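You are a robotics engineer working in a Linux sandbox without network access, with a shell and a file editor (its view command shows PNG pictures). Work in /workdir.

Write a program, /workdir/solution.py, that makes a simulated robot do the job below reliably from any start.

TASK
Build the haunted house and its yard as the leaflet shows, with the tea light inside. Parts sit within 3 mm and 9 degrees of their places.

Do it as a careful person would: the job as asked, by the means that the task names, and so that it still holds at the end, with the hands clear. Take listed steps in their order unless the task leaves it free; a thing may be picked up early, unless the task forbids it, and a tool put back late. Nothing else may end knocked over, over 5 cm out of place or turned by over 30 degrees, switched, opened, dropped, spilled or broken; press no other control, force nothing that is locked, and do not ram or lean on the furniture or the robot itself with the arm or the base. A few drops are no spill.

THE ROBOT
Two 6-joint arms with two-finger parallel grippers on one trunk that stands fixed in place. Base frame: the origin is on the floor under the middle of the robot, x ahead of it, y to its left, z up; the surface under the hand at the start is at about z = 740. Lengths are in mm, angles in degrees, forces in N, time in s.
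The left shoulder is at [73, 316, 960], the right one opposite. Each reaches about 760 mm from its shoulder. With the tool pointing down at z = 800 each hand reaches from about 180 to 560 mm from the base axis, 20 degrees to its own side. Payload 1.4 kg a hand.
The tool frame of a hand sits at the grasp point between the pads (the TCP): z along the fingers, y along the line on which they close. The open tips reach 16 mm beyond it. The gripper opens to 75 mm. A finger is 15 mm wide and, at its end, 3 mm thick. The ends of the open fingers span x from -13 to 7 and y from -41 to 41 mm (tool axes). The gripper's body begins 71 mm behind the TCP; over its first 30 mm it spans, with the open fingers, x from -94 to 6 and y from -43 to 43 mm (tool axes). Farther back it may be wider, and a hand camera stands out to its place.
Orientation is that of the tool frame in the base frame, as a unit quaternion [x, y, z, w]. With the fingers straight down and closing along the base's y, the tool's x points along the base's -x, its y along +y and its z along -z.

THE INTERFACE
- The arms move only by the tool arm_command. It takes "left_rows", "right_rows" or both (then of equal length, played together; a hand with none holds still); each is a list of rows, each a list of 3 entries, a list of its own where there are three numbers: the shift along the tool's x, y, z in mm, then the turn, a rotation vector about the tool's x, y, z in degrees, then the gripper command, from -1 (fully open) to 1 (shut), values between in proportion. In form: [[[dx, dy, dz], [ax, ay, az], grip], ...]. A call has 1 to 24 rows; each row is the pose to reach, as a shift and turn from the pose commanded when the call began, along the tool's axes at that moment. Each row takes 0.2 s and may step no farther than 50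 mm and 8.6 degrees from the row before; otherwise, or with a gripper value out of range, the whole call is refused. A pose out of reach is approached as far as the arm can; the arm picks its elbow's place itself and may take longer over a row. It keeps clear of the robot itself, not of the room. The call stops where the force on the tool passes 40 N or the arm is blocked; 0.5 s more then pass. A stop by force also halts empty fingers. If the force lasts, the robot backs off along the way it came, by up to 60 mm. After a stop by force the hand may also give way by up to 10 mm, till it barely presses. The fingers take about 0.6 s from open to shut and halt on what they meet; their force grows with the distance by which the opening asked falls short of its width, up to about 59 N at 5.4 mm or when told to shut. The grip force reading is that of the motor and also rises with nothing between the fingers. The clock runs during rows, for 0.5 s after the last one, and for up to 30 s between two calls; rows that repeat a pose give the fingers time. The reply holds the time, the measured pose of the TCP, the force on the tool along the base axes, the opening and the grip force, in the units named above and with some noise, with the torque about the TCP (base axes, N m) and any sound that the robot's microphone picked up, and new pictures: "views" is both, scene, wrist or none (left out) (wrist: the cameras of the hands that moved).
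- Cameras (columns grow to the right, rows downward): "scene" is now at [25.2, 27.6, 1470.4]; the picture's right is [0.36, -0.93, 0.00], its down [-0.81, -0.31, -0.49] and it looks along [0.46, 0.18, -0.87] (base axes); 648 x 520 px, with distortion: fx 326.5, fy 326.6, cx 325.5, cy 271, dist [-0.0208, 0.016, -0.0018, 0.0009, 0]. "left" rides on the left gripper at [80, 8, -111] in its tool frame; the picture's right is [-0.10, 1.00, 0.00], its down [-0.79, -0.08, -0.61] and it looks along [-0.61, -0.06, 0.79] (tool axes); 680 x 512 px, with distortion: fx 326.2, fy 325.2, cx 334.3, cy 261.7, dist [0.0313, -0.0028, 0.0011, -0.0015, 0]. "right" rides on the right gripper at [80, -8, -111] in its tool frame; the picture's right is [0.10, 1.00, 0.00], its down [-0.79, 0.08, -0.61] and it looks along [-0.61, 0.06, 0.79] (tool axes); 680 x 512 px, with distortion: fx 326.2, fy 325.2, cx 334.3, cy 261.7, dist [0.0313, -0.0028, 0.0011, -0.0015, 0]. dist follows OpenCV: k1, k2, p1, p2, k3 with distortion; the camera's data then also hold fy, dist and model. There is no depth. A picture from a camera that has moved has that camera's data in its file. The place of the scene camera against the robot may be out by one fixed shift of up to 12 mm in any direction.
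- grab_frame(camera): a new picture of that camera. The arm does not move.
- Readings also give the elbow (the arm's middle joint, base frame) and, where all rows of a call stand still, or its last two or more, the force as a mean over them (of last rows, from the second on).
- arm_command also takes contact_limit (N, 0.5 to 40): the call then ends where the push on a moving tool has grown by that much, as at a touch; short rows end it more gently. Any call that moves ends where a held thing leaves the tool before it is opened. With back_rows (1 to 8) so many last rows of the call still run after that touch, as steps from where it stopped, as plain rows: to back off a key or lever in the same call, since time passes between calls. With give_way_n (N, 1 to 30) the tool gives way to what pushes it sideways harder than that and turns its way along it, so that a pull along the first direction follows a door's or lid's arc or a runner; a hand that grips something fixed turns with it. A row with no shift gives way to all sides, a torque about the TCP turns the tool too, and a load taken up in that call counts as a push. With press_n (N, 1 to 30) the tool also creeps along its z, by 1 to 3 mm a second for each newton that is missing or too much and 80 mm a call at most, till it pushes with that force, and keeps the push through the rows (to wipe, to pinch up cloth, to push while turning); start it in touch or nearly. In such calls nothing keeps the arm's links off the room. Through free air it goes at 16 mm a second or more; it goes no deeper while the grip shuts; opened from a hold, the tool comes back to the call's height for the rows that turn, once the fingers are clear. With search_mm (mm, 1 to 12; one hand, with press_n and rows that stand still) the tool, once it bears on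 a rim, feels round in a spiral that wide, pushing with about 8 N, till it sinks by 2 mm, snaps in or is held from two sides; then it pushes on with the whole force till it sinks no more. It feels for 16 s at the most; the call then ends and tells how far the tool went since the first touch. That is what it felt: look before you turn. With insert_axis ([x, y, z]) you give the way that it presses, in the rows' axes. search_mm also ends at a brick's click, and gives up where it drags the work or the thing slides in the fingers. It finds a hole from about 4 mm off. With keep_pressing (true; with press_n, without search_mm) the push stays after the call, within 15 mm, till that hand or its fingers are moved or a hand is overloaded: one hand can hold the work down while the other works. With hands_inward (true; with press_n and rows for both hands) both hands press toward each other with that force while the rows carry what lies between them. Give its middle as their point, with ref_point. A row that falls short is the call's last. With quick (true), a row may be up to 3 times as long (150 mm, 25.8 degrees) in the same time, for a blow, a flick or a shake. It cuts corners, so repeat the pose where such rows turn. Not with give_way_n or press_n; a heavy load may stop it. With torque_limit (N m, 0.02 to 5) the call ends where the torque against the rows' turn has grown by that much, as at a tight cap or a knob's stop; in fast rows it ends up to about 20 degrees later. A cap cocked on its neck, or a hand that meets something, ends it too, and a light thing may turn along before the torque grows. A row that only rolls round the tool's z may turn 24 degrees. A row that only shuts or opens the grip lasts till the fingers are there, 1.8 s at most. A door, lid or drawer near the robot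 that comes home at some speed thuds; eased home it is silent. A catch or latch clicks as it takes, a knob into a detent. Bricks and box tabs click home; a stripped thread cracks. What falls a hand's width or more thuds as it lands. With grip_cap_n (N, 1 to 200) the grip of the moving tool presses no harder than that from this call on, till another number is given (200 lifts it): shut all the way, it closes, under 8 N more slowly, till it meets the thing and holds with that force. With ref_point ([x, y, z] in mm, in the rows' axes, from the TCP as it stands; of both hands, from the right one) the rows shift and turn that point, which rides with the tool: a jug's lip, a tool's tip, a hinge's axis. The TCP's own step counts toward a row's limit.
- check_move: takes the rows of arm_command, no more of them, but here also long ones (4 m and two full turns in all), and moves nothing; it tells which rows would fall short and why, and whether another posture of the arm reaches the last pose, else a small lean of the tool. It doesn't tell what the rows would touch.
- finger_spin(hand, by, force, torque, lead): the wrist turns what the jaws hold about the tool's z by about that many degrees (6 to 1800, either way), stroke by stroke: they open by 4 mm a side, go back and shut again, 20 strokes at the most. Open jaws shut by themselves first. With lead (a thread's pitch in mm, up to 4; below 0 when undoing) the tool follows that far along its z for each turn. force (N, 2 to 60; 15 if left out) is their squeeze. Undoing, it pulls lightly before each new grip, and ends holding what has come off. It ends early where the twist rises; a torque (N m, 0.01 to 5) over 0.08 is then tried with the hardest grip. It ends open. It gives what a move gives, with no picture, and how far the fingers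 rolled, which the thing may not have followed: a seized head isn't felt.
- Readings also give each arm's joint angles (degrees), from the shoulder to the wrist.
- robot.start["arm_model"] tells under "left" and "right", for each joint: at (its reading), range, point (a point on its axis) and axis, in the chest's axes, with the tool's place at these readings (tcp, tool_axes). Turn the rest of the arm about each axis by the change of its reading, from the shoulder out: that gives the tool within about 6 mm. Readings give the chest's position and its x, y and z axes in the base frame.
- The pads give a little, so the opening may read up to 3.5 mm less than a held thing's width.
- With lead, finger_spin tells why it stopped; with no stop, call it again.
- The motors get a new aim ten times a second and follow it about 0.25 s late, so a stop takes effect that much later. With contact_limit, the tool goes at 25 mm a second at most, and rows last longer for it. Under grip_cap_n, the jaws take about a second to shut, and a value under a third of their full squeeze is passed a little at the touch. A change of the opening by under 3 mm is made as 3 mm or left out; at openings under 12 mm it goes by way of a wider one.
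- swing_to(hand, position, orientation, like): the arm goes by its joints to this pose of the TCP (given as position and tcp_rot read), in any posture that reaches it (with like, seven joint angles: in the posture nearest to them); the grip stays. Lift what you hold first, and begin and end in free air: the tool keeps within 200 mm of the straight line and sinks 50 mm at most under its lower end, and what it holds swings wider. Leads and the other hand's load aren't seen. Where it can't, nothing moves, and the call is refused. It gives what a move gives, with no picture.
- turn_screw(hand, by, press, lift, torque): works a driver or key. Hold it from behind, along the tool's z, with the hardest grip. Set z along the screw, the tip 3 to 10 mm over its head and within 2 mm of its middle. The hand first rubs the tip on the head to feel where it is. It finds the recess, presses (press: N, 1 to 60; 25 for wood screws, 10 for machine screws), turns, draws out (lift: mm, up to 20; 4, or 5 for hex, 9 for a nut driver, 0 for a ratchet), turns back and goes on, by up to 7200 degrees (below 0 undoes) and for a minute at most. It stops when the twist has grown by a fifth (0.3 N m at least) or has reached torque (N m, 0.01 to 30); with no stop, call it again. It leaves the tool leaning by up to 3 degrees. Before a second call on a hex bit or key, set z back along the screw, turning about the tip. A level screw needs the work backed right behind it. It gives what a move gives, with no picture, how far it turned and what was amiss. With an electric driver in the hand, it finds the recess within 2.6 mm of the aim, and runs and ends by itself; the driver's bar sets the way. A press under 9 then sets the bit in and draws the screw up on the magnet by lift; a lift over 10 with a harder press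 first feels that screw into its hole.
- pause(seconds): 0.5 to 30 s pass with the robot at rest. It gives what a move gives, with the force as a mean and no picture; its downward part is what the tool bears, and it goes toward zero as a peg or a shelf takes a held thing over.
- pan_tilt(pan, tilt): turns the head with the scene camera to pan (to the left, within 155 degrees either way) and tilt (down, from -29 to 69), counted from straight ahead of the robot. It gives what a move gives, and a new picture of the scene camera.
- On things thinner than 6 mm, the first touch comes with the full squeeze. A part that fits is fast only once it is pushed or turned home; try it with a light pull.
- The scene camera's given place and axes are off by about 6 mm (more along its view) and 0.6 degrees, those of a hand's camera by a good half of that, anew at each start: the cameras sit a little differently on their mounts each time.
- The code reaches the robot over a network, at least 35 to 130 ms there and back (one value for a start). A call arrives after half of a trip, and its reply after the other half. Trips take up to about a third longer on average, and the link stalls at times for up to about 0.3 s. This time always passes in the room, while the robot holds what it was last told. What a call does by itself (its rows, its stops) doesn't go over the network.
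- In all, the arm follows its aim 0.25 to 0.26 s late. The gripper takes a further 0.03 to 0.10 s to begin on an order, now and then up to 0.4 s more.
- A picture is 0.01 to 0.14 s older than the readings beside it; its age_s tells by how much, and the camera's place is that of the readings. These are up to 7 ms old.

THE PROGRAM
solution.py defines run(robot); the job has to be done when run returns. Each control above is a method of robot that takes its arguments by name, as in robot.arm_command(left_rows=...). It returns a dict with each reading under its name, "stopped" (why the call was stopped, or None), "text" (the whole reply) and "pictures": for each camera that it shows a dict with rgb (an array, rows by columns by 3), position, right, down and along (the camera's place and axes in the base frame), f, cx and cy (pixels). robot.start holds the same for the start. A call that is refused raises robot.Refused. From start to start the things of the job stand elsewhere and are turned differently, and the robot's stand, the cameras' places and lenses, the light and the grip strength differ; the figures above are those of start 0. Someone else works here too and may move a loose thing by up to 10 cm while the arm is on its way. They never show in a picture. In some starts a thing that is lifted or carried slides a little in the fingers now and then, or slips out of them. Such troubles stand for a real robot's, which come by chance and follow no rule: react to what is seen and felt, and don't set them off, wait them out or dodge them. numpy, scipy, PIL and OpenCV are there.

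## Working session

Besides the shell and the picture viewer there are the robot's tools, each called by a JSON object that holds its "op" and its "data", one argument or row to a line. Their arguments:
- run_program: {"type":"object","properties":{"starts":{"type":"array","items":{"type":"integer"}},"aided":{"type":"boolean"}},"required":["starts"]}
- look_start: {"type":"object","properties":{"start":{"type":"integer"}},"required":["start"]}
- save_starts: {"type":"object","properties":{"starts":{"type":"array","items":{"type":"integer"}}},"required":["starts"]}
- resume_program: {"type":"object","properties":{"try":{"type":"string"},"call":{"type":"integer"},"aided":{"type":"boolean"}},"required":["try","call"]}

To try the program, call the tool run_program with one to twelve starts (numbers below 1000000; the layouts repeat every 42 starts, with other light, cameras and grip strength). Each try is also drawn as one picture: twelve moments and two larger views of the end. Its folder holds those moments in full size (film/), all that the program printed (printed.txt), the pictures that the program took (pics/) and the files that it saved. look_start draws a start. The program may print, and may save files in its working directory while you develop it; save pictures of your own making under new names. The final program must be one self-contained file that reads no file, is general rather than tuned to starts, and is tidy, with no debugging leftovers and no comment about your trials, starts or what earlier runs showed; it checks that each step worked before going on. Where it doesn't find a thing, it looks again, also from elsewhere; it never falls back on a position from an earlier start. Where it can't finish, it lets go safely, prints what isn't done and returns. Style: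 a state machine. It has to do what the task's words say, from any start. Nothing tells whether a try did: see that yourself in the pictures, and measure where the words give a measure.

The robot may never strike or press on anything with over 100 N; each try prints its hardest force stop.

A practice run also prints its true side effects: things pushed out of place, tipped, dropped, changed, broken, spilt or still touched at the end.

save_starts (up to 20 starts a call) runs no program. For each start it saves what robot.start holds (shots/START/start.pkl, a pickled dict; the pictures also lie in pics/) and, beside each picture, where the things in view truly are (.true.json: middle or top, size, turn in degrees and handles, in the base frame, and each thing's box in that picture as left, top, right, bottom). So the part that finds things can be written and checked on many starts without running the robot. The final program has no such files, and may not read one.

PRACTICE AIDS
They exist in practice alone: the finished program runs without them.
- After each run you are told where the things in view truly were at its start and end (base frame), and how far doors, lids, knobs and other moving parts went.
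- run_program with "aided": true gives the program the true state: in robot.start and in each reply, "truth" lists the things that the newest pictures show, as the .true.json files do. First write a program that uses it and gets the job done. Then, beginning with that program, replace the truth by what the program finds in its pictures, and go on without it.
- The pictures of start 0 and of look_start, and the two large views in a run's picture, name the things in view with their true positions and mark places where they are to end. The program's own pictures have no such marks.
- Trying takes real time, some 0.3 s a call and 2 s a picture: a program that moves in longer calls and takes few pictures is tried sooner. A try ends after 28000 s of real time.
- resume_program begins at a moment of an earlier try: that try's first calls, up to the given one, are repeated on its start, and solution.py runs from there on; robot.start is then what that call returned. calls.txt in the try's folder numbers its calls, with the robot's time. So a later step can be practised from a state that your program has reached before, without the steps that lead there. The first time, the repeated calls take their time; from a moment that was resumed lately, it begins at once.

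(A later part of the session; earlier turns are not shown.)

View /workdir/tmp/g0.png

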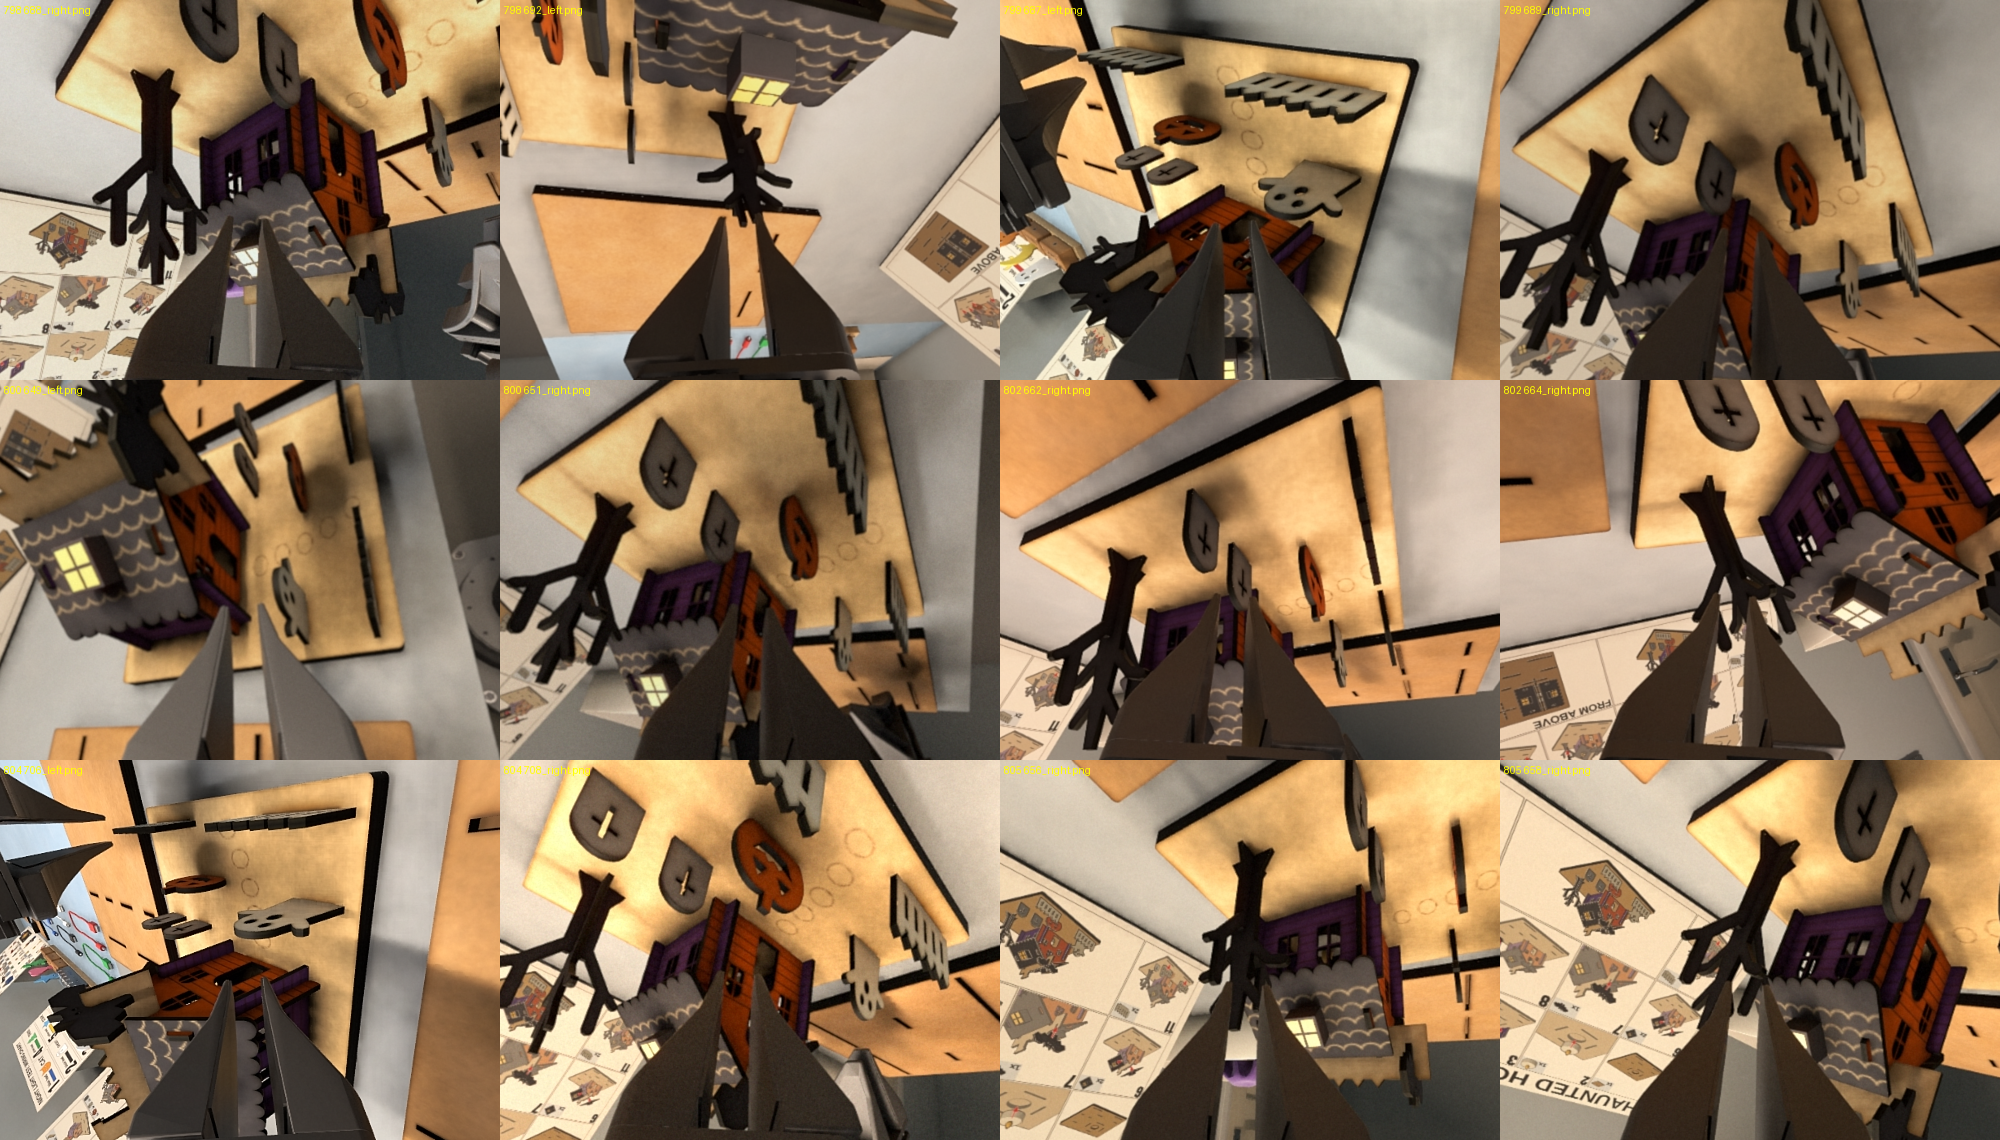

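```bash
cd /workdir; awk '{ if (length($0)>m) m=length($0) } END {print m}' dev/core.py; cp dev/core.py dev/final_053.py; cp dev/core.py solution.py
```

```text
132
```

{"op": "run_program", "data": {
  "starts": [809,813,815,816,818,820,821,823,824,825,828,829]
}}

```text
start 809: the program ran to its end; ended at 995 s after 641 calls; force stops 0; side effects: none; picture: runs/057_start809/film.png
truly, at the start (base frame, mm): yard base middle [500.0, 45.0, 746.0], turned 10.0 degrees; side wall middle [430.0, 403.0, 783.0], turned -90.0 degrees; side wall middle [430.0, 267.0, 783.0], turned -90.0 degrees; window gable middle [590.0, 267.0, 805.0], turned -90.0 degrees; door gable middle [590.0, 403.0, 805.0], turned -90.0 degrees; chimney ridge middle [365.0, 390.0, 775.0], turned -90.0 degrees; bat cutout middle [365.0, 255.0, 765.0], turned -90.0 degrees; forked tree middle [505.0, 395.0, 800.0], turned -90.0 degrees; tall tree middle [505.0, 275.0, 805.0], turned -90.0 degrees; gravestone cutout middle [500.0, -127.0, 768.0], turned -90.0 degrees; gravestone cutout middle [499.0, -262.0, 768.0], turned -90.0 degrees; ghost cutout middle [499.0, -197.0, 777.0], turned -90.0 degrees; yard pumpkin middle [498.0, -330.0, 770.0], turned -90.0 degrees; picket fence middle [569.0, -172.0, 767.0], turned -90.0 degrees; picket fence middle [568.0, -292.0, 767.0], turned -90.0 degrees; roof board middle [396.0, -122.0, 763.0], turned 61.0 degrees
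truly, at the end (base frame, mm): yard base middle [377.0, 44.0, 746.0], turned 19.0 degrees; side wall middle [290.0, 59.0, 783.0], turned 109.0 degrees; side wall middle [370.0, 86.0, 783.0], turned 109.0 degrees; window gable middle [316.0, 112.0, 806.0], turned 19.0 degrees; door gable middle [344.0, 32.0, 806.0], turned 19.0 degrees; chimney ridge middle [333.0, 63.0, 875.0], turned 109.0 degrees; bat cutout middle [350.0, 13.0, 880.0], turned 19.0 degrees; forked tree middle [429.0, 120.0, 800.0], turned 19.0 degrees; tall tree middle [429.0, 120.0, 813.0], turned 109.0 degrees; gravestone cutout middle [428.0, 42.0, 768.0], turned 19.0 degrees; gravestone cutout middle [469.0, 56.0, 768.0], turned 19.0 degrees; ghost cutout middle [313.0, -33.0, 777.0], turned 19.0 degrees; yard pumpkin middle [416.0, -4.0, 770.0], turned 19.0 degrees; picket fence middle [342.0, -70.0, 768.0], turned 19.0 degrees; picket fence middle [474.0, -25.0, 768.0], turned 19.0 degrees; roof board middle [368.0, 85.0, 848.0], turned 19.0 degrees
The haunted house and its yard are built.

start 813: the program ran to its end; ended at 1366 s after 1009 calls; force stops 0; side effects: hh pumpkin on the floor; picture: runs/057_start813/film.png
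truly, at the start (base frame, mm): yard base middle [389.0, 51.0, 746.0], turned -88.0 degrees; side wall middle [382.0, 417.0, 783.0], turned -93.0 degrees; side wall middle [375.0, 281.0, 783.0], turned -93.0 degrees; window gable middle [535.0, 273.0, 805.0], turned -93.0 degrees; door gable middle [542.0, 409.0, 805.0], turned -93.0 degrees; chimney ridge middle [316.0, 407.0, 775.0], turned -93.0 degrees; bat cutout middle [310.0, 273.0, 765.0], turned -93.0 degrees; forked tree middle [456.0, 405.0, 800.0], turned -93.0 degrees; tall tree middle [450.0, 286.0, 805.0], turned -93.0 degrees; gravestone cutout middle [463.0, -115.0, 768.0], turned -90.0 degrees; gravestone cutout middle [463.0, -250.0, 768.0], turned -90.0 degrees; ghost cutout middle [463.0, -185.0, 777.0], turned -90.0 degrees; yard pumpkin middle [463.0, -318.0, 770.0], turned -90.0 degrees; picket fence middle [533.0, -160.0, 767.0], turned -90.0 degrees; picket fence middle [533.0, -280.0, 767.0], turned -90.0 degrees; roof board middle [377.0, -90.0, 763.0], turned -165.0 degrees
truly, at the end (base frame, mm): yard base middle [428.0, 54.0, 746.0], turned -99.0 degrees; side wall middle [482.0, 124.0, 783.0], turned -9.0 degrees; side wall middle [469.0, 41.0, 783.0], turned -9.0 degrees; window gable middle [517.0, 76.0, 806.0], turned -99.0 degrees; door gable middle [434.0, 89.0, 806.0], turned -99.0 degrees; chimney ridge middle [466.0, 84.0, 875.0], turned -9.0 degrees; bat cutout middle [414.0, 92.0, 880.0], turned -99.0 degrees; forked tree middle [375.0, 88.0, 775.0], turned -99.0 degrees; tall tree middle [450.0, 286.0, 805.0], turned -93.0 degrees; gravestone cutout middle [403.0, 9.0, 768.0], turned -99.0 degrees; gravestone cutout middle [397.0, -34.0, 768.0], turned -99.0 degrees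; ghost cutout middle [462.0, -185.0, 777.0], turned -90.0 degrees; picket fence middle [532.0, -160.0, 767.0], turned -90.0 degrees; picket fence middle [533.0, -280.0, 767.0], turned -90.0 degrees; roof board middle [469.0, 42.0, 848.0], turned -99.0 degrees; roof board middle [481.0, 122.0, 848.0], turned 81.0 degrees
check: the forked tree does not sit in its place
pick: the forked tree is not between the fingers
pick: the forked tree is not between the fingers
pick: the forked tree is not between the fingers
pick: the forked tree is not between the fingers
pick: the forked tree is not between the fingers
pick: the forked tree is not between the fingers
pick: the forked tree is not between the fingers
plan: no way to move the pumpkin
fit: the pumpkin does not go in
fit: the pumpkin does not go in
fit: the pumpkin does not go in
fit: the pumpkin does not go in
carry: a pose is out of the right arm's reach
carry: a pose is out of the right arm's reach
carry: a pose is out of the right arm's reach
carry: a pose is out of the right arm's reach
carry: a pose is out of the right arm's reach
carry: a pose is out of the right arm's reach
carry: a pose is out of the right arm's reach
carry: a pose is out of the right arm's reach
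Not done: forked tree, tall tree, pumpkin, ghost, left fence, right fence

start 815: the program ran to its end; ended at 975 s after 630 calls; force stops 0; side effects: none; picture: runs/057_start815/film.png
truly, at the start (base frame, mm): yard base middle [447.0, 67.0, 746.0], turned -87.0 degrees; side wall middle [313.0, 413.0, 783.0], turned -91.0 degrees; side wall middle [311.0, 277.0, 783.0], turned -91.0 degrees; window gable middle [471.0, 275.0, 805.0], turned -91.0 degrees; door gable middle [473.0, 411.0, 805.0], turned -91.0 degrees; chimney ridge middle [248.0, 401.0, 775.0], turned -91.0 degrees; bat cutout middle [246.0, 266.0, 765.0], turned -91.0 degrees; forked tree middle [388.0, 404.0, 800.0], turned -91.0 degrees; tall tree middle [386.0, 284.0, 805.0], turned -91.0 degrees; gravestone cutout middle [397.0, -105.0, 768.0], turned -89.0 degrees; gravestone cutout middle [400.0, -240.0, 768.0], turned -89.0 degrees; ghost cutout middle [399.0, -175.0, 777.0], turned -89.0 degrees; yard pumpkin middle [401.0, -308.0, 770.0], turned -89.0 degrees; picket fence middle [468.0, -149.0, 767.0], turned -89.0 degrees; picket fence middle [471.0, -269.0, 767.0], turned -89.0 degrees; roof board middle [298.0, -137.0, 763.0], turned -89.0 degrees
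truly, at the end (base frame, mm): yard base middle [445.0, 68.0, 746.0], turned -87.0 degrees; side wall middle [483.0, 147.0, 783.0], turned -177.0 degrees; side wall middle [488.0, 63.0, 783.0], turned 3.0 degrees; window gable middle [527.0, 107.0, 806.0], turned -87.0 degrees; door gable middle [443.0, 103.0, 806.0], turned -87.0 degrees; chimney ridge middle [476.0, 104.0, 875.0], turned 3.0 degrees; bat cutout middle [423.0, 102.0, 880.0], turned -85.0 degrees; forked tree middle [504.0, -3.0, 800.0], turned -87.0 degrees; tall tree middle [504.0, -3.0, 813.0], turned 3.0 degrees; gravestone cutout middle [429.0, 19.0, 768.0], turned -87.0 degrees; gravestone cutout middle [432.0, -25.0, 768.0], turned -87.0 degrees; ghost cutout middle [389.0, 150.0, 777.0], turned -88.0 degrees; yard pumpkin middle [388.0, 43.0, 770.0], turned -87.0 degrees; picket fence middle [346.0, 133.0, 768.0], turned -87.0 degrees; picket fence middle [353.0, -7.0, 768.0], turned -87.0 degrees; roof board middle [487.0, 64.0, 848.0], turned -87.0 degrees
The haunted house and its yard are built.

start 816: the program ran to its end; ended at 1056 s after 661 calls; force stops 0; side effects: none; picture: runs/057_start816/film.png
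truly, at the start (base frame, mm): yard base middle [465.0, 15.0, 746.0], turned 10.0 degrees; side wall middle [430.0, 353.0, 783.0], turned -90.0 degrees; side wall middle [430.0, 217.0, 783.0], turned -90.0 degrees; window gable middle [590.0, 217.0, 805.0], turned -90.0 degrees; door gable middle [590.0, 353.0, 805.0], turned -90.0 degrees; chimney ridge middle [365.0, 340.0, 775.0], turned -90.0 degrees; bat cutout middle [365.0, 205.0, 765.0], turned -90.0 degrees; forked tree middle [505.0, 345.0, 800.0], turned -90.0 degrees; tall tree middle [505.0, 225.0, 805.0], turned -90.0 degrees; gravestone cutout middle [521.0, -161.0, 768.0], turned -89.0 degrees; gravestone cutout middle [523.0, -296.0, 768.0], turned -89.0 degrees; ghost cutout middle [522.0, -231.0, 777.0], turned -89.0 degrees; yard pumpkin middle [524.0, -364.0, 770.0], turned -89.0 degrees; picket fence middle [592.0, -205.0, 767.0], turned -89.0 degrees; picket fence middle [594.0, -325.0, 767.0], turned -89.0 degrees; roof board middle [422.0, -192.0, 763.0], turned -89.0 degrees
truly, at the end (base frame, mm): yard base middle [406.0, 18.0, 746.0], turned 10.0 degrees; side wall middle [323.0, 46.0, 783.0], turned 100.0 degrees; side wall middle [405.0, 61.0, 783.0], turned 100.0 degrees; window gable middle [356.0, 95.0, 806.0], turned 10.0 degrees; door gable middle [371.0, 12.0, 806.0], turned 10.0 degrees; chimney ridge middle [366.0, 44.0, 875.0], turned 101.0 degrees; bat cutout middle [375.0, -7.0, 880.0], turned 8.0 degrees; forked tree middle [469.0, 86.0, 800.0], turned 10.0 degrees; tall tree middle [469.0, 86.0, 813.0], turned 100.0 degrees; gravestone cutout middle [456.0, 9.0, 768.0], turned 10.0 degrees; gravestone cutout middle [499.0, 17.0, 768.0], turned 10.0 degrees; ghost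 cutout middle [331.0, -48.0, 777.0], turned 10.0 degrees; yard pumpkin middle [438.0, -35.0, 770.0], turned 10.0 degrees; picket fence middle [354.0, -88.0, 768.0], turned 10.0 degrees; picket fence middle [491.0, -64.0, 768.0], turned 10.0 degrees; roof board middle [404.0, 60.0, 848.0], turned 10.0 degrees
The haunted house and its yard are built.

start 818: the program ran to its end; ended at 941 s after 602 calls; force stops 0; side effects: none; picture: runs/057_start818/film.png
truly, at the start (base frame, mm): yard base middle [498.0, 3.0, 746.0], turned -88.0 degrees; side wall middle [363.0, 340.0, 783.0], turned -89.0 degrees; side wall middle [366.0, 204.0, 783.0], turned -89.0 degrees; window gable middle [526.0, 208.0, 805.0], turned -89.0 degrees; door gable middle [523.0, 344.0, 805.0], turned -89.0 degrees; chimney ridge middle [298.0, 325.0, 775.0], turned -89.0 degrees; bat cutout middle [301.0, 191.0, 765.0], turned -89.0 degrees; forked tree middle [438.0, 334.0, 800.0], turned -89.0 degrees; tall tree middle [440.0, 214.0, 805.0], turned -89.0 degrees; gravestone cutout middle [462.0, -159.0, 768.0], turned -90.0 degrees; gravestone cutout middle [461.0, -294.0, 768.0], turned -90.0 degrees; ghost cutout middle [461.0, -229.0, 777.0], turned -90.0 degrees; yard pumpkin middle [461.0, -362.0, 770.0], turned -90.0 degrees; picket fence middle [532.0, -204.0, 767.0], turned -90.0 degrees; picket fence middle [531.0, -324.0, 767.0], turned -90.0 degrees; roof board middle [300.0, -144.0, 763.0], turned -13.0 degrees
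truly, at the end (base frame, mm): yard base middle [497.0, 3.0, 746.0], turned -88.0 degrees; side wall middle [536.0, 81.0, 783.0], turned 2.0 degrees; side wall middle [539.0, -3.0, 783.0], turned 2.0 degrees; window gable middle [580.0, 41.0, 806.0], turned -88.0 degrees; door gable middle [496.0, 38.0, 806.0], turned -88.0 degrees; chimney ridge middle [528.0, 39.0, 875.0], turned 2.0 degrees; bat cutout middle [476.0, 37.0, 880.0], turned -85.0 degrees; forked tree middle [554.0, -69.0, 800.0], turned -88.0 degrees; tall tree middle [555.0, -69.0, 813.0], turned 3.0 degrees; gravestone cutout middle [481.0, -46.0, 768.0], turned -88.0 degrees; gravestone cutout middle [482.0, -90.0, 768.0], turned -88.0 degrees; ghost cutout middle [442.0, 85.0, 777.0], turned -88.0 degrees; yard pumpkin middle [440.0, -22.0, 770.0], turned -88.0 degrees; picket fence middle [398.0, 69.0, 768.0], turned -88.0 degrees; picket fence middle [404.0, -71.0, 768.0], turned -88.0 degrees; roof board middle [539.0, -1.0, 848.0], turned -88.0 degrees
The haunted house and its yard are built.

start 820: the program ran to its end; ended at 1005 s after 636 calls; force stops 0; side effects: none; picture: runs/057_start820/film.png
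truly, at the start (base frame, mm): yard base middle [535.0, 162.0, 746.0], turned -92.0 degrees; side wall middle [442.0, 499.0, 783.0], turned -91.0 degrees; side wall middle [440.0, 363.0, 783.0], turned -91.0 degrees; window gable middle [600.0, 360.0, 805.0], turned -91.0 degrees; door gable middle [602.0, 496.0, 805.0], turned -91.0 degrees; chimney ridge middle [377.0, 486.0, 775.0], turned -91.0 degrees; bat cutout middle [375.0, 352.0, 765.0], turned -91.0 degrees; forked tree middle [517.0, 489.0, 800.0], turned -91.0 degrees; tall tree middle [515.0, 369.0, 805.0], turned -91.0 degrees; gravestone cutout middle [513.0, -6.0, 768.0], turned -88.0 degrees; gravestone cutout middle [517.0, -141.0, 768.0], turned -88.0 degrees; ghost cutout middle [515.0, -76.0, 777.0], turned -88.0 degrees; yard pumpkin middle [519.0, -209.0, 770.0], turned -88.0 degrees; picket fence middle [584.0, -49.0, 767.0], turned -88.0 degrees; picket fence middle [588.0, -169.0, 767.0], turned -88.0 degrees; roof board middle [334.0, -11.0, 762.0], turned 177.0 degrees
truly, at the end (base frame, mm): yard base middle [437.0, 164.0, 746.0], turned -90.0 degrees; side wall middle [480.0, 241.0, 783.0], turned -1.0 degrees; side wall middle [479.0, 157.0, 783.0], turned -1.0 degrees; window gable middle [521.0, 198.0, 806.0], turned -91.0 degrees; door gable middle [437.0, 199.0, 806.0], turned -90.0 degrees; chimney ridge middle [470.0, 199.0, 875.0], turned 0.0 degrees; bat cutout middle [417.0, 199.0, 880.0], turned -90.0 degrees; forked tree middle [491.0, 89.0, 800.0], turned -90.0 degrees; tall tree middle [491.0, 89.0, 813.0], turned 0.0 degrees; gravestone cutout middle [419.0, 116.0, 768.0], turned -90.0 degrees; gravestone cutout middle [418.0, 72.0, 768.0], turned -91.0 degrees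; ghost cutout middle [386.0, 249.0, 777.0], turned -90.0 degrees; yard pumpkin middle [379.0, 143.0, 770.0], turned -90.0 degrees; picket fence middle [342.0, 235.0, 768.0], turned -90.0 degrees; picket fence middle [341.0, 95.0, 768.0], turned -90.0 degrees; roof board middle [479.0, 158.0, 848.0], turned -91.0 degrees
The haunted house and its yard are built.

start 821: the program ran to its end; ended at 1136 s after 741 calls; force stops 0; side effects: none; picture: runs/057_start821/film.png
truly, at the start (base frame, mm): yard base middle [303.0, 15.0, 746.0], turned 94.0 degrees; side wall middle [280.0, 353.0, 783.0], turned -90.0 degrees; side wall middle [280.0, 217.0, 783.0], turned -90.0 degrees; window gable middle [440.0, 217.0, 805.0], turned -90.0 degrees; door gable middle [440.0, 353.0, 805.0], turned -90.0 degrees; chimney ridge middle [215.0, 339.0, 775.0], turned -90.0 degrees; bat cutout middle [215.0, 205.0, 765.0], turned -90.0 degrees; forked tree middle [355.0, 345.0, 800.0], turned -90.0 degrees; tall tree middle [355.0, 225.0, 805.0], turned -90.0 degrees; gravestone cutout middle [375.0, -156.0, 768.0], turned -90.0 degrees; gravestone cutout middle [375.0, -291.0, 768.0], turned -90.0 degrees; ghost cutout middle [375.0, -226.0, 777.0], turned -90.0 degrees; yard pumpkin middle [376.0, -359.0, 770.0], turned -90.0 degrees; picket fence middle [445.0, -201.0, 767.0], turned -90.0 degrees; picket fence middle [445.0, -321.0, 767.0], turned -90.0 degrees; roof board middle [265.0, -135.0, 763.0], turned 141.0 degrees
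truly, at the end (base frame, mm): yard base middle [304.0, 10.0, 746.0], turned 94.0 degrees; side wall middle [267.0, -70.0, 783.0], turned -176.0 degrees; side wall middle [261.0, 14.0, 783.0], turned -176.0 degrees; window gable middle [222.0, -31.0, 806.0], turned 94.0 degrees; door gable middle [306.0, -25.0, 806.0], turned 94.0 degrees; chimney ridge middle [274.0, -27.0, 875.0], turned -176.0 degrees; bat cutout middle [326.0, -23.0, 880.0], turned 92.0 degrees; forked tree middle [244.0, 80.0, 800.0], turned 94.0 degrees; tall tree middle [244.0, 80.0, 813.0], turned -176.0 degrees; gravestone cutout middle [318.0, 59.0, 768.0], turned -86.0 degrees; gravestone cutout middle [315.0, 103.0, 768.0], turned -86.0 degrees; ghost cutout middle [362.0, -71.0, 777.0], turned 94.0 degrees; yard pumpkin middle [360.0, 36.0, 770.0], turned 94.0 degrees; picket fence middle [405.0, -53.0, 768.0], turned 94.0 degrees; picket fence middle [395.0, 87.0, 768.0], turned 94.0 degrees; roof board middle [262.0, 13.0, 848.0], turned 94.0 degrees
fit: the right roof board does not go in
The haunted house and its yard are built.

start 823: the program ran to its end; ended at 1004 s after 580 calls; force stops 0; side effects: none; picture: runs/057_start823/film.png
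truly, at the start (base frame, mm): yard base middle [383.0, -49.0, 746.0], turned -5.0 degrees; side wall middle [331.0, 296.0, 783.0], turned -89.0 degrees; side wall middle [333.0, 160.0, 783.0], turned -89.0 degrees; window gable middle [493.0, 163.0, 805.0], turned -89.0 degrees; door gable middle [491.0, 299.0, 805.0], turned -89.0 degrees; chimney ridge middle [266.0, 281.0, 775.0], turned -89.0 degrees; bat cutout middle [268.0, 147.0, 765.0], turned -89.0 degrees; forked tree middle [406.0, 289.0, 800.0], turned -89.0 degrees; tall tree middle [408.0, 169.0, 805.0], turned -89.0 degrees; gravestone cutout middle [418.0, -215.0, 768.0], turned -92.0 degrees; gravestone cutout middle [412.0, -350.0, 768.0], turned -92.0 degrees; ghost cutout middle [415.0, -285.0, 777.0], turned -92.0 degrees; yard pumpkin middle [410.0, -418.0, 770.0], turned -92.0 degrees; picket fence middle [486.0, -263.0, 767.0], turned -92.0 degrees; picket fence middle [481.0, -383.0, 767.0], turned -92.0 degrees; roof board middle [266.0, -210.0, 763.0], turned -56.0 degrees
truly, at the end (base frame, mm): yard base middle [380.0, -31.0, 746.0], turned 3.0 degrees; side wall middle [300.0, 7.0, 783.0], turned 93.0 degrees; side wall middle [384.0, 11.0, 783.0], turned 94.0 degrees; window gable middle [340.0, 51.0, 806.0], turned 3.0 degrees; door gable middle [345.0, -33.0, 806.0], turned 3.0 degrees; chimney ridge middle [343.0, -1.0, 875.0], turned 93.0 degrees; bat cutout middle [346.0, -53.0, 880.0], turned 3.0 degrees; forked tree middle [450.0, 28.0, 800.0], turned 3.0 degrees; tall tree middle [450.0, 28.0, 813.0], turned 94.0 degrees; gravestone cutout middle [429.0, -46.0, 768.0], turned -177.0 degrees; gravestone cutout middle [472.0, -44.0, 768.0], turned 3.0 degrees; ghost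 cutout middle [298.0, -88.0, 777.0], turned 4.0 degrees; yard pumpkin middle [405.0, -88.0, 770.0], turned 3.0 degrees; picket fence middle [315.0, -131.0, 768.0], turned 3.0 degrees; picket fence middle [455.0, -123.0, 768.0], turned 3.0 degrees; roof board middle [383.0, 11.0, 848.0], turned 3.0 degrees
pick: no free way for the left arm
The haunted house and its yard are built.

start 824: the program ran to its end; ended at 918 s after 578 calls; force stops 0; side effects: none; picture: runs/057_start824/film.png
truly, at the start (base frame, mm): yard base middle [425.0, -40.0, 746.0], turned -90.0 degrees; side wall middle [336.0, 313.0, 783.0], turned -94.0 degrees; side wall middle [326.0, 177.0, 783.0], turned -94.0 degrees; window gable middle [486.0, 166.0, 805.0], turned -94.0 degrees; door gable middle [495.0, 301.0, 805.0], turned -94.0 degrees; chimney ridge middle [270.0, 304.0, 775.0], turned -94.0 degrees; bat cutout middle [261.0, 170.0, 765.0], turned -94.0 degrees; forked tree middle [410.0, 300.0, 800.0], turned -94.0 degrees; tall tree middle [402.0, 180.0, 805.0], turned -94.0 degrees; gravestone cutout middle [415.0, -210.0, 768.0], turned -90.0 degrees; gravestone cutout middle [415.0, -345.0, 768.0], turned -90.0 degrees; ghost cutout middle [415.0, -280.0, 777.0], turned -90.0 degrees; yard pumpkin middle [415.0, -413.0, 770.0], turned -90.0 degrees; picket fence middle [485.0, -255.0, 767.0], turned -90.0 degrees; picket fence middle [485.0, -375.0, 767.0], turned -90.0 degrees; roof board middle [320.0, -198.0, 763.0], turned 91.0 degrees
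truly, at the end (base frame, mm): yard base middle [423.0, -41.0, 746.0], turned -90.0 degrees; side wall middle [465.0, 36.0, 783.0], turned 0.0 degrees; side wall middle [465.0, -48.0, 783.0], turned 0.0 degrees; window gable middle [507.0, -6.0, 806.0], turned -90.0 degrees; door gable middle [423.0, -6.0, 806.0], turned -90.0 degrees; chimney ridge middle [455.0, -6.0, 875.0], turned 0.0 degrees; bat cutout middle [402.0, -6.0, 880.0], turned -94.0 degrees; forked tree middle [478.0, -115.0, 800.0], turned -90.0 degrees; tall tree middle [478.0, -115.0, 813.0], turned 0.0 degrees; gravestone cutout middle [405.0, -89.0, 768.0], turned -90.0 degrees; gravestone cutout middle [405.0, -133.0, 768.0], turned -90.0 degrees; ghost cutout middle [370.0, 44.0, 777.0], turned -90.0 degrees; yard pumpkin middle [365.0, -63.0, 770.0], turned -90.0 degrees; picket fence middle [326.0, 29.0, 768.0], turned -90.0 degrees; picket fence middle [327.0, -111.0, 768.0], turned -90.0 degrees; roof board middle [464.0, 35.0, 848.0], turned 90.0 degrees
The haunted house and its yard are built.

start 825: the program ran to its end; ended at 1023 s after 642 calls; force stops 0; side effects: none; picture: runs/057_start825/film.png
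truly, at the start (base frame, mm): yard base middle [394.0, 65.0, 746.0], turned -90.0 degrees; side wall middle [280.0, 403.0, 783.0], turned -90.0 degrees; side wall middle [280.0, 267.0, 783.0], turned -90.0 degrees; window gable middle [440.0, 267.0, 805.0], turned -90.0 degrees; door gable middle [440.0, 403.0, 805.0], turned -90.0 degrees; chimney ridge middle [215.0, 389.0, 775.0], turned -90.0 degrees; bat cutout middle [215.0, 255.0, 765.0], turned -90.0 degrees; forked tree middle [355.0, 395.0, 800.0], turned -90.0 degrees; tall tree middle [355.0, 275.0, 805.0], turned -90.0 degrees; gravestone cutout middle [357.0, -104.0, 768.0], turned -85.0 degrees; gravestone cutout middle [368.0, -238.0, 768.0], turned -85.0 degrees; ghost cutout middle [362.0, -174.0, 777.0], turned -85.0 degrees; yard pumpkin middle [373.0, -306.0, 770.0], turned -85.0 degrees; picket fence middle [430.0, -143.0, 767.0], turned -85.0 degrees; picket fence middle [440.0, -262.0, 767.0], turned -85.0 degrees; roof board middle [247.0, -98.0, 763.0], turned -33.0 degrees
truly, at the end (base frame, mm): yard base middle [392.0, 65.0, 746.0], turned -90.0 degrees; side wall middle [435.0, 142.0, 783.0], turned 0.0 degrees; side wall middle [435.0, 58.0, 783.0], turned 0.0 degrees; window gable middle [477.0, 100.0, 806.0], turned -90.0 degrees; door gable middle [393.0, 101.0, 806.0], turned -90.0 degrees; chimney ridge middle [425.0, 100.0, 875.0], turned 0.0 degrees; bat cutout middle [373.0, 101.0, 880.0], turned -90.0 degrees; forked tree middle [447.0, -9.0, 800.0], turned -90.0 degrees; tall tree middle [447.0, -8.0, 813.0], turned 0.0 degrees; gravestone cutout middle [374.0, 17.0, 768.0], turned -90.0 degrees; gravestone cutout middle [374.0, -27.0, 768.0], turned -90.0 degrees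; ghost cutout middle [340.0, 151.0, 777.0], turned -90.0 degrees; yard pumpkin middle [334.0, 43.0, 770.0], turned -90.0 degrees; picket fence middle [296.0, 135.0, 768.0], turned -90.0 degrees; picket fence middle [296.0, -5.0, 768.0], turned -90.0 degrees; roof board middle [434.0, 60.0, 848.0], turned -90.0 degrees
The haunted house and its yard are built.

start 828: the program ran to its end; ended at 994 s after 667 calls; force stops 0; side effects: none; picture: runs/057_start828/film.png
truly, at the start (base frame, mm): yard base middle [470.0, 119.0, 746.0], turned -89.0 degrees; side wall middle [360.0, 453.0, 783.0], turned -87.0 degrees; side wall middle [368.0, 317.0, 783.0], turned -87.0 degrees; window gable middle [528.0, 326.0, 805.0], turned -87.0 degrees; door gable middle [520.0, 462.0, 805.0], turned -87.0 degrees; chimney ridge middle [296.0, 436.0, 775.0], turned -87.0 degrees; bat cutout middle [304.0, 301.0, 765.0], turned -87.0 degrees; forked tree middle [436.0, 449.0, 800.0], turned -87.0 degrees; tall tree middle [442.0, 329.0, 805.0], turned -87.0 degrees; gravestone cutout middle [462.0, -51.0, 768.0], turned -89.0 degrees; gravestone cutout middle [464.0, -186.0, 768.0], turned -89.0 degrees; ghost cutout middle [463.0, -121.0, 777.0], turned -89.0 degrees; yard pumpkin middle [464.0, -254.0, 770.0], turned -89.0 degrees; picket fence middle [533.0, -96.0, 767.0], turned -89.0 degrees; picket fence middle [534.0, -216.0, 767.0], turned -89.0 degrees; roof board middle [379.0, -53.0, 763.0], turned -138.0 degrees
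truly, at the end (base frame, mm): yard base middle [469.0, 119.0, 746.0], turned -89.0 degrees; side wall middle [510.0, 196.0, 783.0], turned 0.0 degrees; side wall middle [511.0, 112.0, 783.0], turned 1.0 degrees; window gable middle [553.0, 155.0, 806.0], turned -89.0 degrees; door gable middle [469.0, 154.0, 806.0], turned -89.0 degrees; chimney ridge middle [501.0, 154.0, 875.0], turned 1.0 degrees; bat cutout middle [449.0, 154.0, 880.0], turned -90.0 degrees; forked tree middle [525.0, 45.0, 800.0], turned -89.0 degrees; tall tree middle [525.0, 45.0, 813.0], turned 1.0 degrees; gravestone cutout middle [452.0, 71.0, 768.0], turned -89.0 degrees; gravestone cutout middle [452.0, 26.0, 768.0], turned -89.0 degrees; ghost cutout middle [416.0, 203.0, 777.0], turned -89.0 degrees; yard pumpkin middle [411.0, 96.0, 770.0], turned -89.0 degrees; picket fence middle [372.0, 188.0, 768.0], turned -89.0 degrees; picket fence middle [374.0, 47.0, 768.0], turned -89.0 degrees; roof board middle [511.0, 114.0, 848.0], turned -89.0 degrees
The haunted house and its yard are built.

start 829: the program ran to its end; ended at 1017 s after 684 calls; force stops 0; side effects: none; picture: runs/057_start829/film.png
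truly, at the start (base frame, mm): yard base middle [539.0, -42.0, 746.0], turned 4.0 degrees; side wall middle [404.0, 310.0, 783.0], turned -88.0 degrees; side wall middle [410.0, 174.0, 783.0], turned -88.0 degrees; window gable middle [569.0, 181.0, 805.0], turned -88.0 degrees; door gable middle [564.0, 317.0, 805.0], turned -88.0 degrees; chimney ridge middle [339.0, 293.0, 775.0], turned -88.0 degrees; bat cutout middle [345.0, 159.0, 765.0], turned -88.0 degrees; forked tree middle [479.0, 305.0, 800.0], turned -88.0 degrees; tall tree middle [484.0, 185.0, 805.0], turned -88.0 degrees; gravestone cutout middle [515.0, -210.0, 768.0], turned -90.0 degrees; gravestone cutout middle [515.0, -345.0, 768.0], turned -90.0 degrees; ghost cutout middle [515.0, -280.0, 777.0], turned -90.0 degrees; yard pumpkin middle [515.0, -413.0, 770.0], turned -90.0 degrees; picket fence middle [585.0, -255.0, 767.0], turned -90.0 degrees; picket fence middle [585.0, -375.0, 767.0], turned -90.0 degrees; roof board middle [421.0, -200.0, 763.0], turned -50.0 degrees
truly, at the end (base frame, mm): yard base middle [387.0, -24.0, 746.0], turned 13.0 degrees; side wall middle [302.0, 0.0, 783.0], turned 103.0 degrees; side wall middle [384.0, 18.0, 783.0], turned 103.0 degrees; window gable middle [334.0, 50.0, 806.0], turned 13.0 degrees; door gable middle [353.0, -32.0, 806.0], turned 13.0 degrees; chimney ridge middle [345.0, 0.0, 875.0], turned 103.0 degrees; bat cutout middle [357.0, -51.0, 880.0], turned 16.0 degrees; forked tree middle [447.0, 46.0, 800.0], turned 13.0 degrees; tall tree middle [447.0, 46.0, 813.0], turned 103.0 degrees; gravestone cutout middle [437.0, -31.0, 768.0], turned 13.0 degrees; gravestone cutout middle [480.0, -21.0, 768.0], turned 13.0 degrees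; ghost cutout middle [315.0, -94.0, 777.0], turned 13.0 degrees; yard pumpkin middle [421.0, -76.0, 770.0], turned 13.0 degrees; picket fence middle [340.0, -133.0, 768.0], turned 13.0 degrees; picket fence middle [476.0, -102.0, 768.0], turned 13.0 degrees; roof board middle [383.0, 18.0, 848.0], turned 13.0 degrees
The haunted house and its yard are built.
```

```bash
cd /workdir; ls runs/057_start813/film; awk '{print $1,$2,$4}' runs/057_start813/calls.txt | sed -n '380,470p' | tr '\n' ';'; ls runs/057_start813/pics/*.png | wc -l
```

```text
00_0s.png
01_58s.png
02_113s.png
03_154s.png
04_236s.png
05_340s.png
06_496s.png
07_644s.png
08_799s.png
09_936s.png
10_1157s.png
11_1366s.png
380 555.0 arm_command;381 556.2 arm_command;382 559.1 arm_command;383 561.4 arm_command;384 561.4 grab_frame;385 564.5 arm_command;386 564.6 grab_frame;387 566.5 arm_command;388 567.5 arm_command;389 568.6 arm_command;390 571.6 arm_command;391 573.7 arm_command;392 573.8 grab_frame;393 577.0 arm_command;394 577.1 grab_frame;395 578.8 arm_command;396 579.9 arm_command;397 580.9 arm_command;398 582.0 arm_command;399 585.0 arm_command;400 587.0 arm_command;401 587.1 grab_frame;402 590.3 arm_command;403 590.4 grab_frame;404 592.0 arm_command;405 593.2 arm_command;406 594.1 arm_command;407 595.1 arm_command;408 598.1 arm_command;409 601.0 arm_command;410 601.0 grab_frame;411 604.2 arm_command;412 604.3 grab_frame;413 605.9 arm_command;414 607.0 arm_command;415 608.0 arm_command;416 609.2 arm_command;417 612.1 arm_command;418 614.3 arm_command;419 614.4 grab_frame;420 617.6 arm_command;421 617.7 grab_frame;422 619.3 arm_command;423 620.5 arm_command;424 621.4 arm_command;425 622.6 arm_command;426 625.5 arm_command;427 627.7 arm_command;428 627.7 grab_frame;429 630.9 arm_command;430 631.0 grab_frame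;431 632.6 arm_command;432 633.8 arm_command;433 634.7 arm_command;434 635.9 arm_command;435 638.8 arm_command;436 641.3 arm_command;437 641.3 grab_frame;438 643.2 arm_command;439 643.3 grab_frame;440 644.5 arm_command;441 645.6 arm_command;442 647.2 arm_command;443 649.6 arm_command;444 653.0 arm_command;445 653.1 grab_frame;446 653.8 grab_frame;447 655.3 arm_command;448 656.2 arm_command;449 657.2 arm_command;450 658.6 arm_command;451 658.6 grab_frame;452 658.9 grab_frame;453 662.3 arm_command;454 662.4 grab_frame;455 662.5 grab_frame;456 666.2 arm_command;457 666.3 grab_frame;458 666.4 grab_frame;459 668.2 arm_command;460 669.4 arm_command;461 671.5 arm_command;462 671.6 grab_frame;463 675.8 arm_command;464 675.9 grab_frame;465 677.8 arm_command;466 677.9 grab_frame;467 679.2 arm_command;468 680.8 arm_command;469 684.1 arm_command;470 686.0 arm_command;344
```

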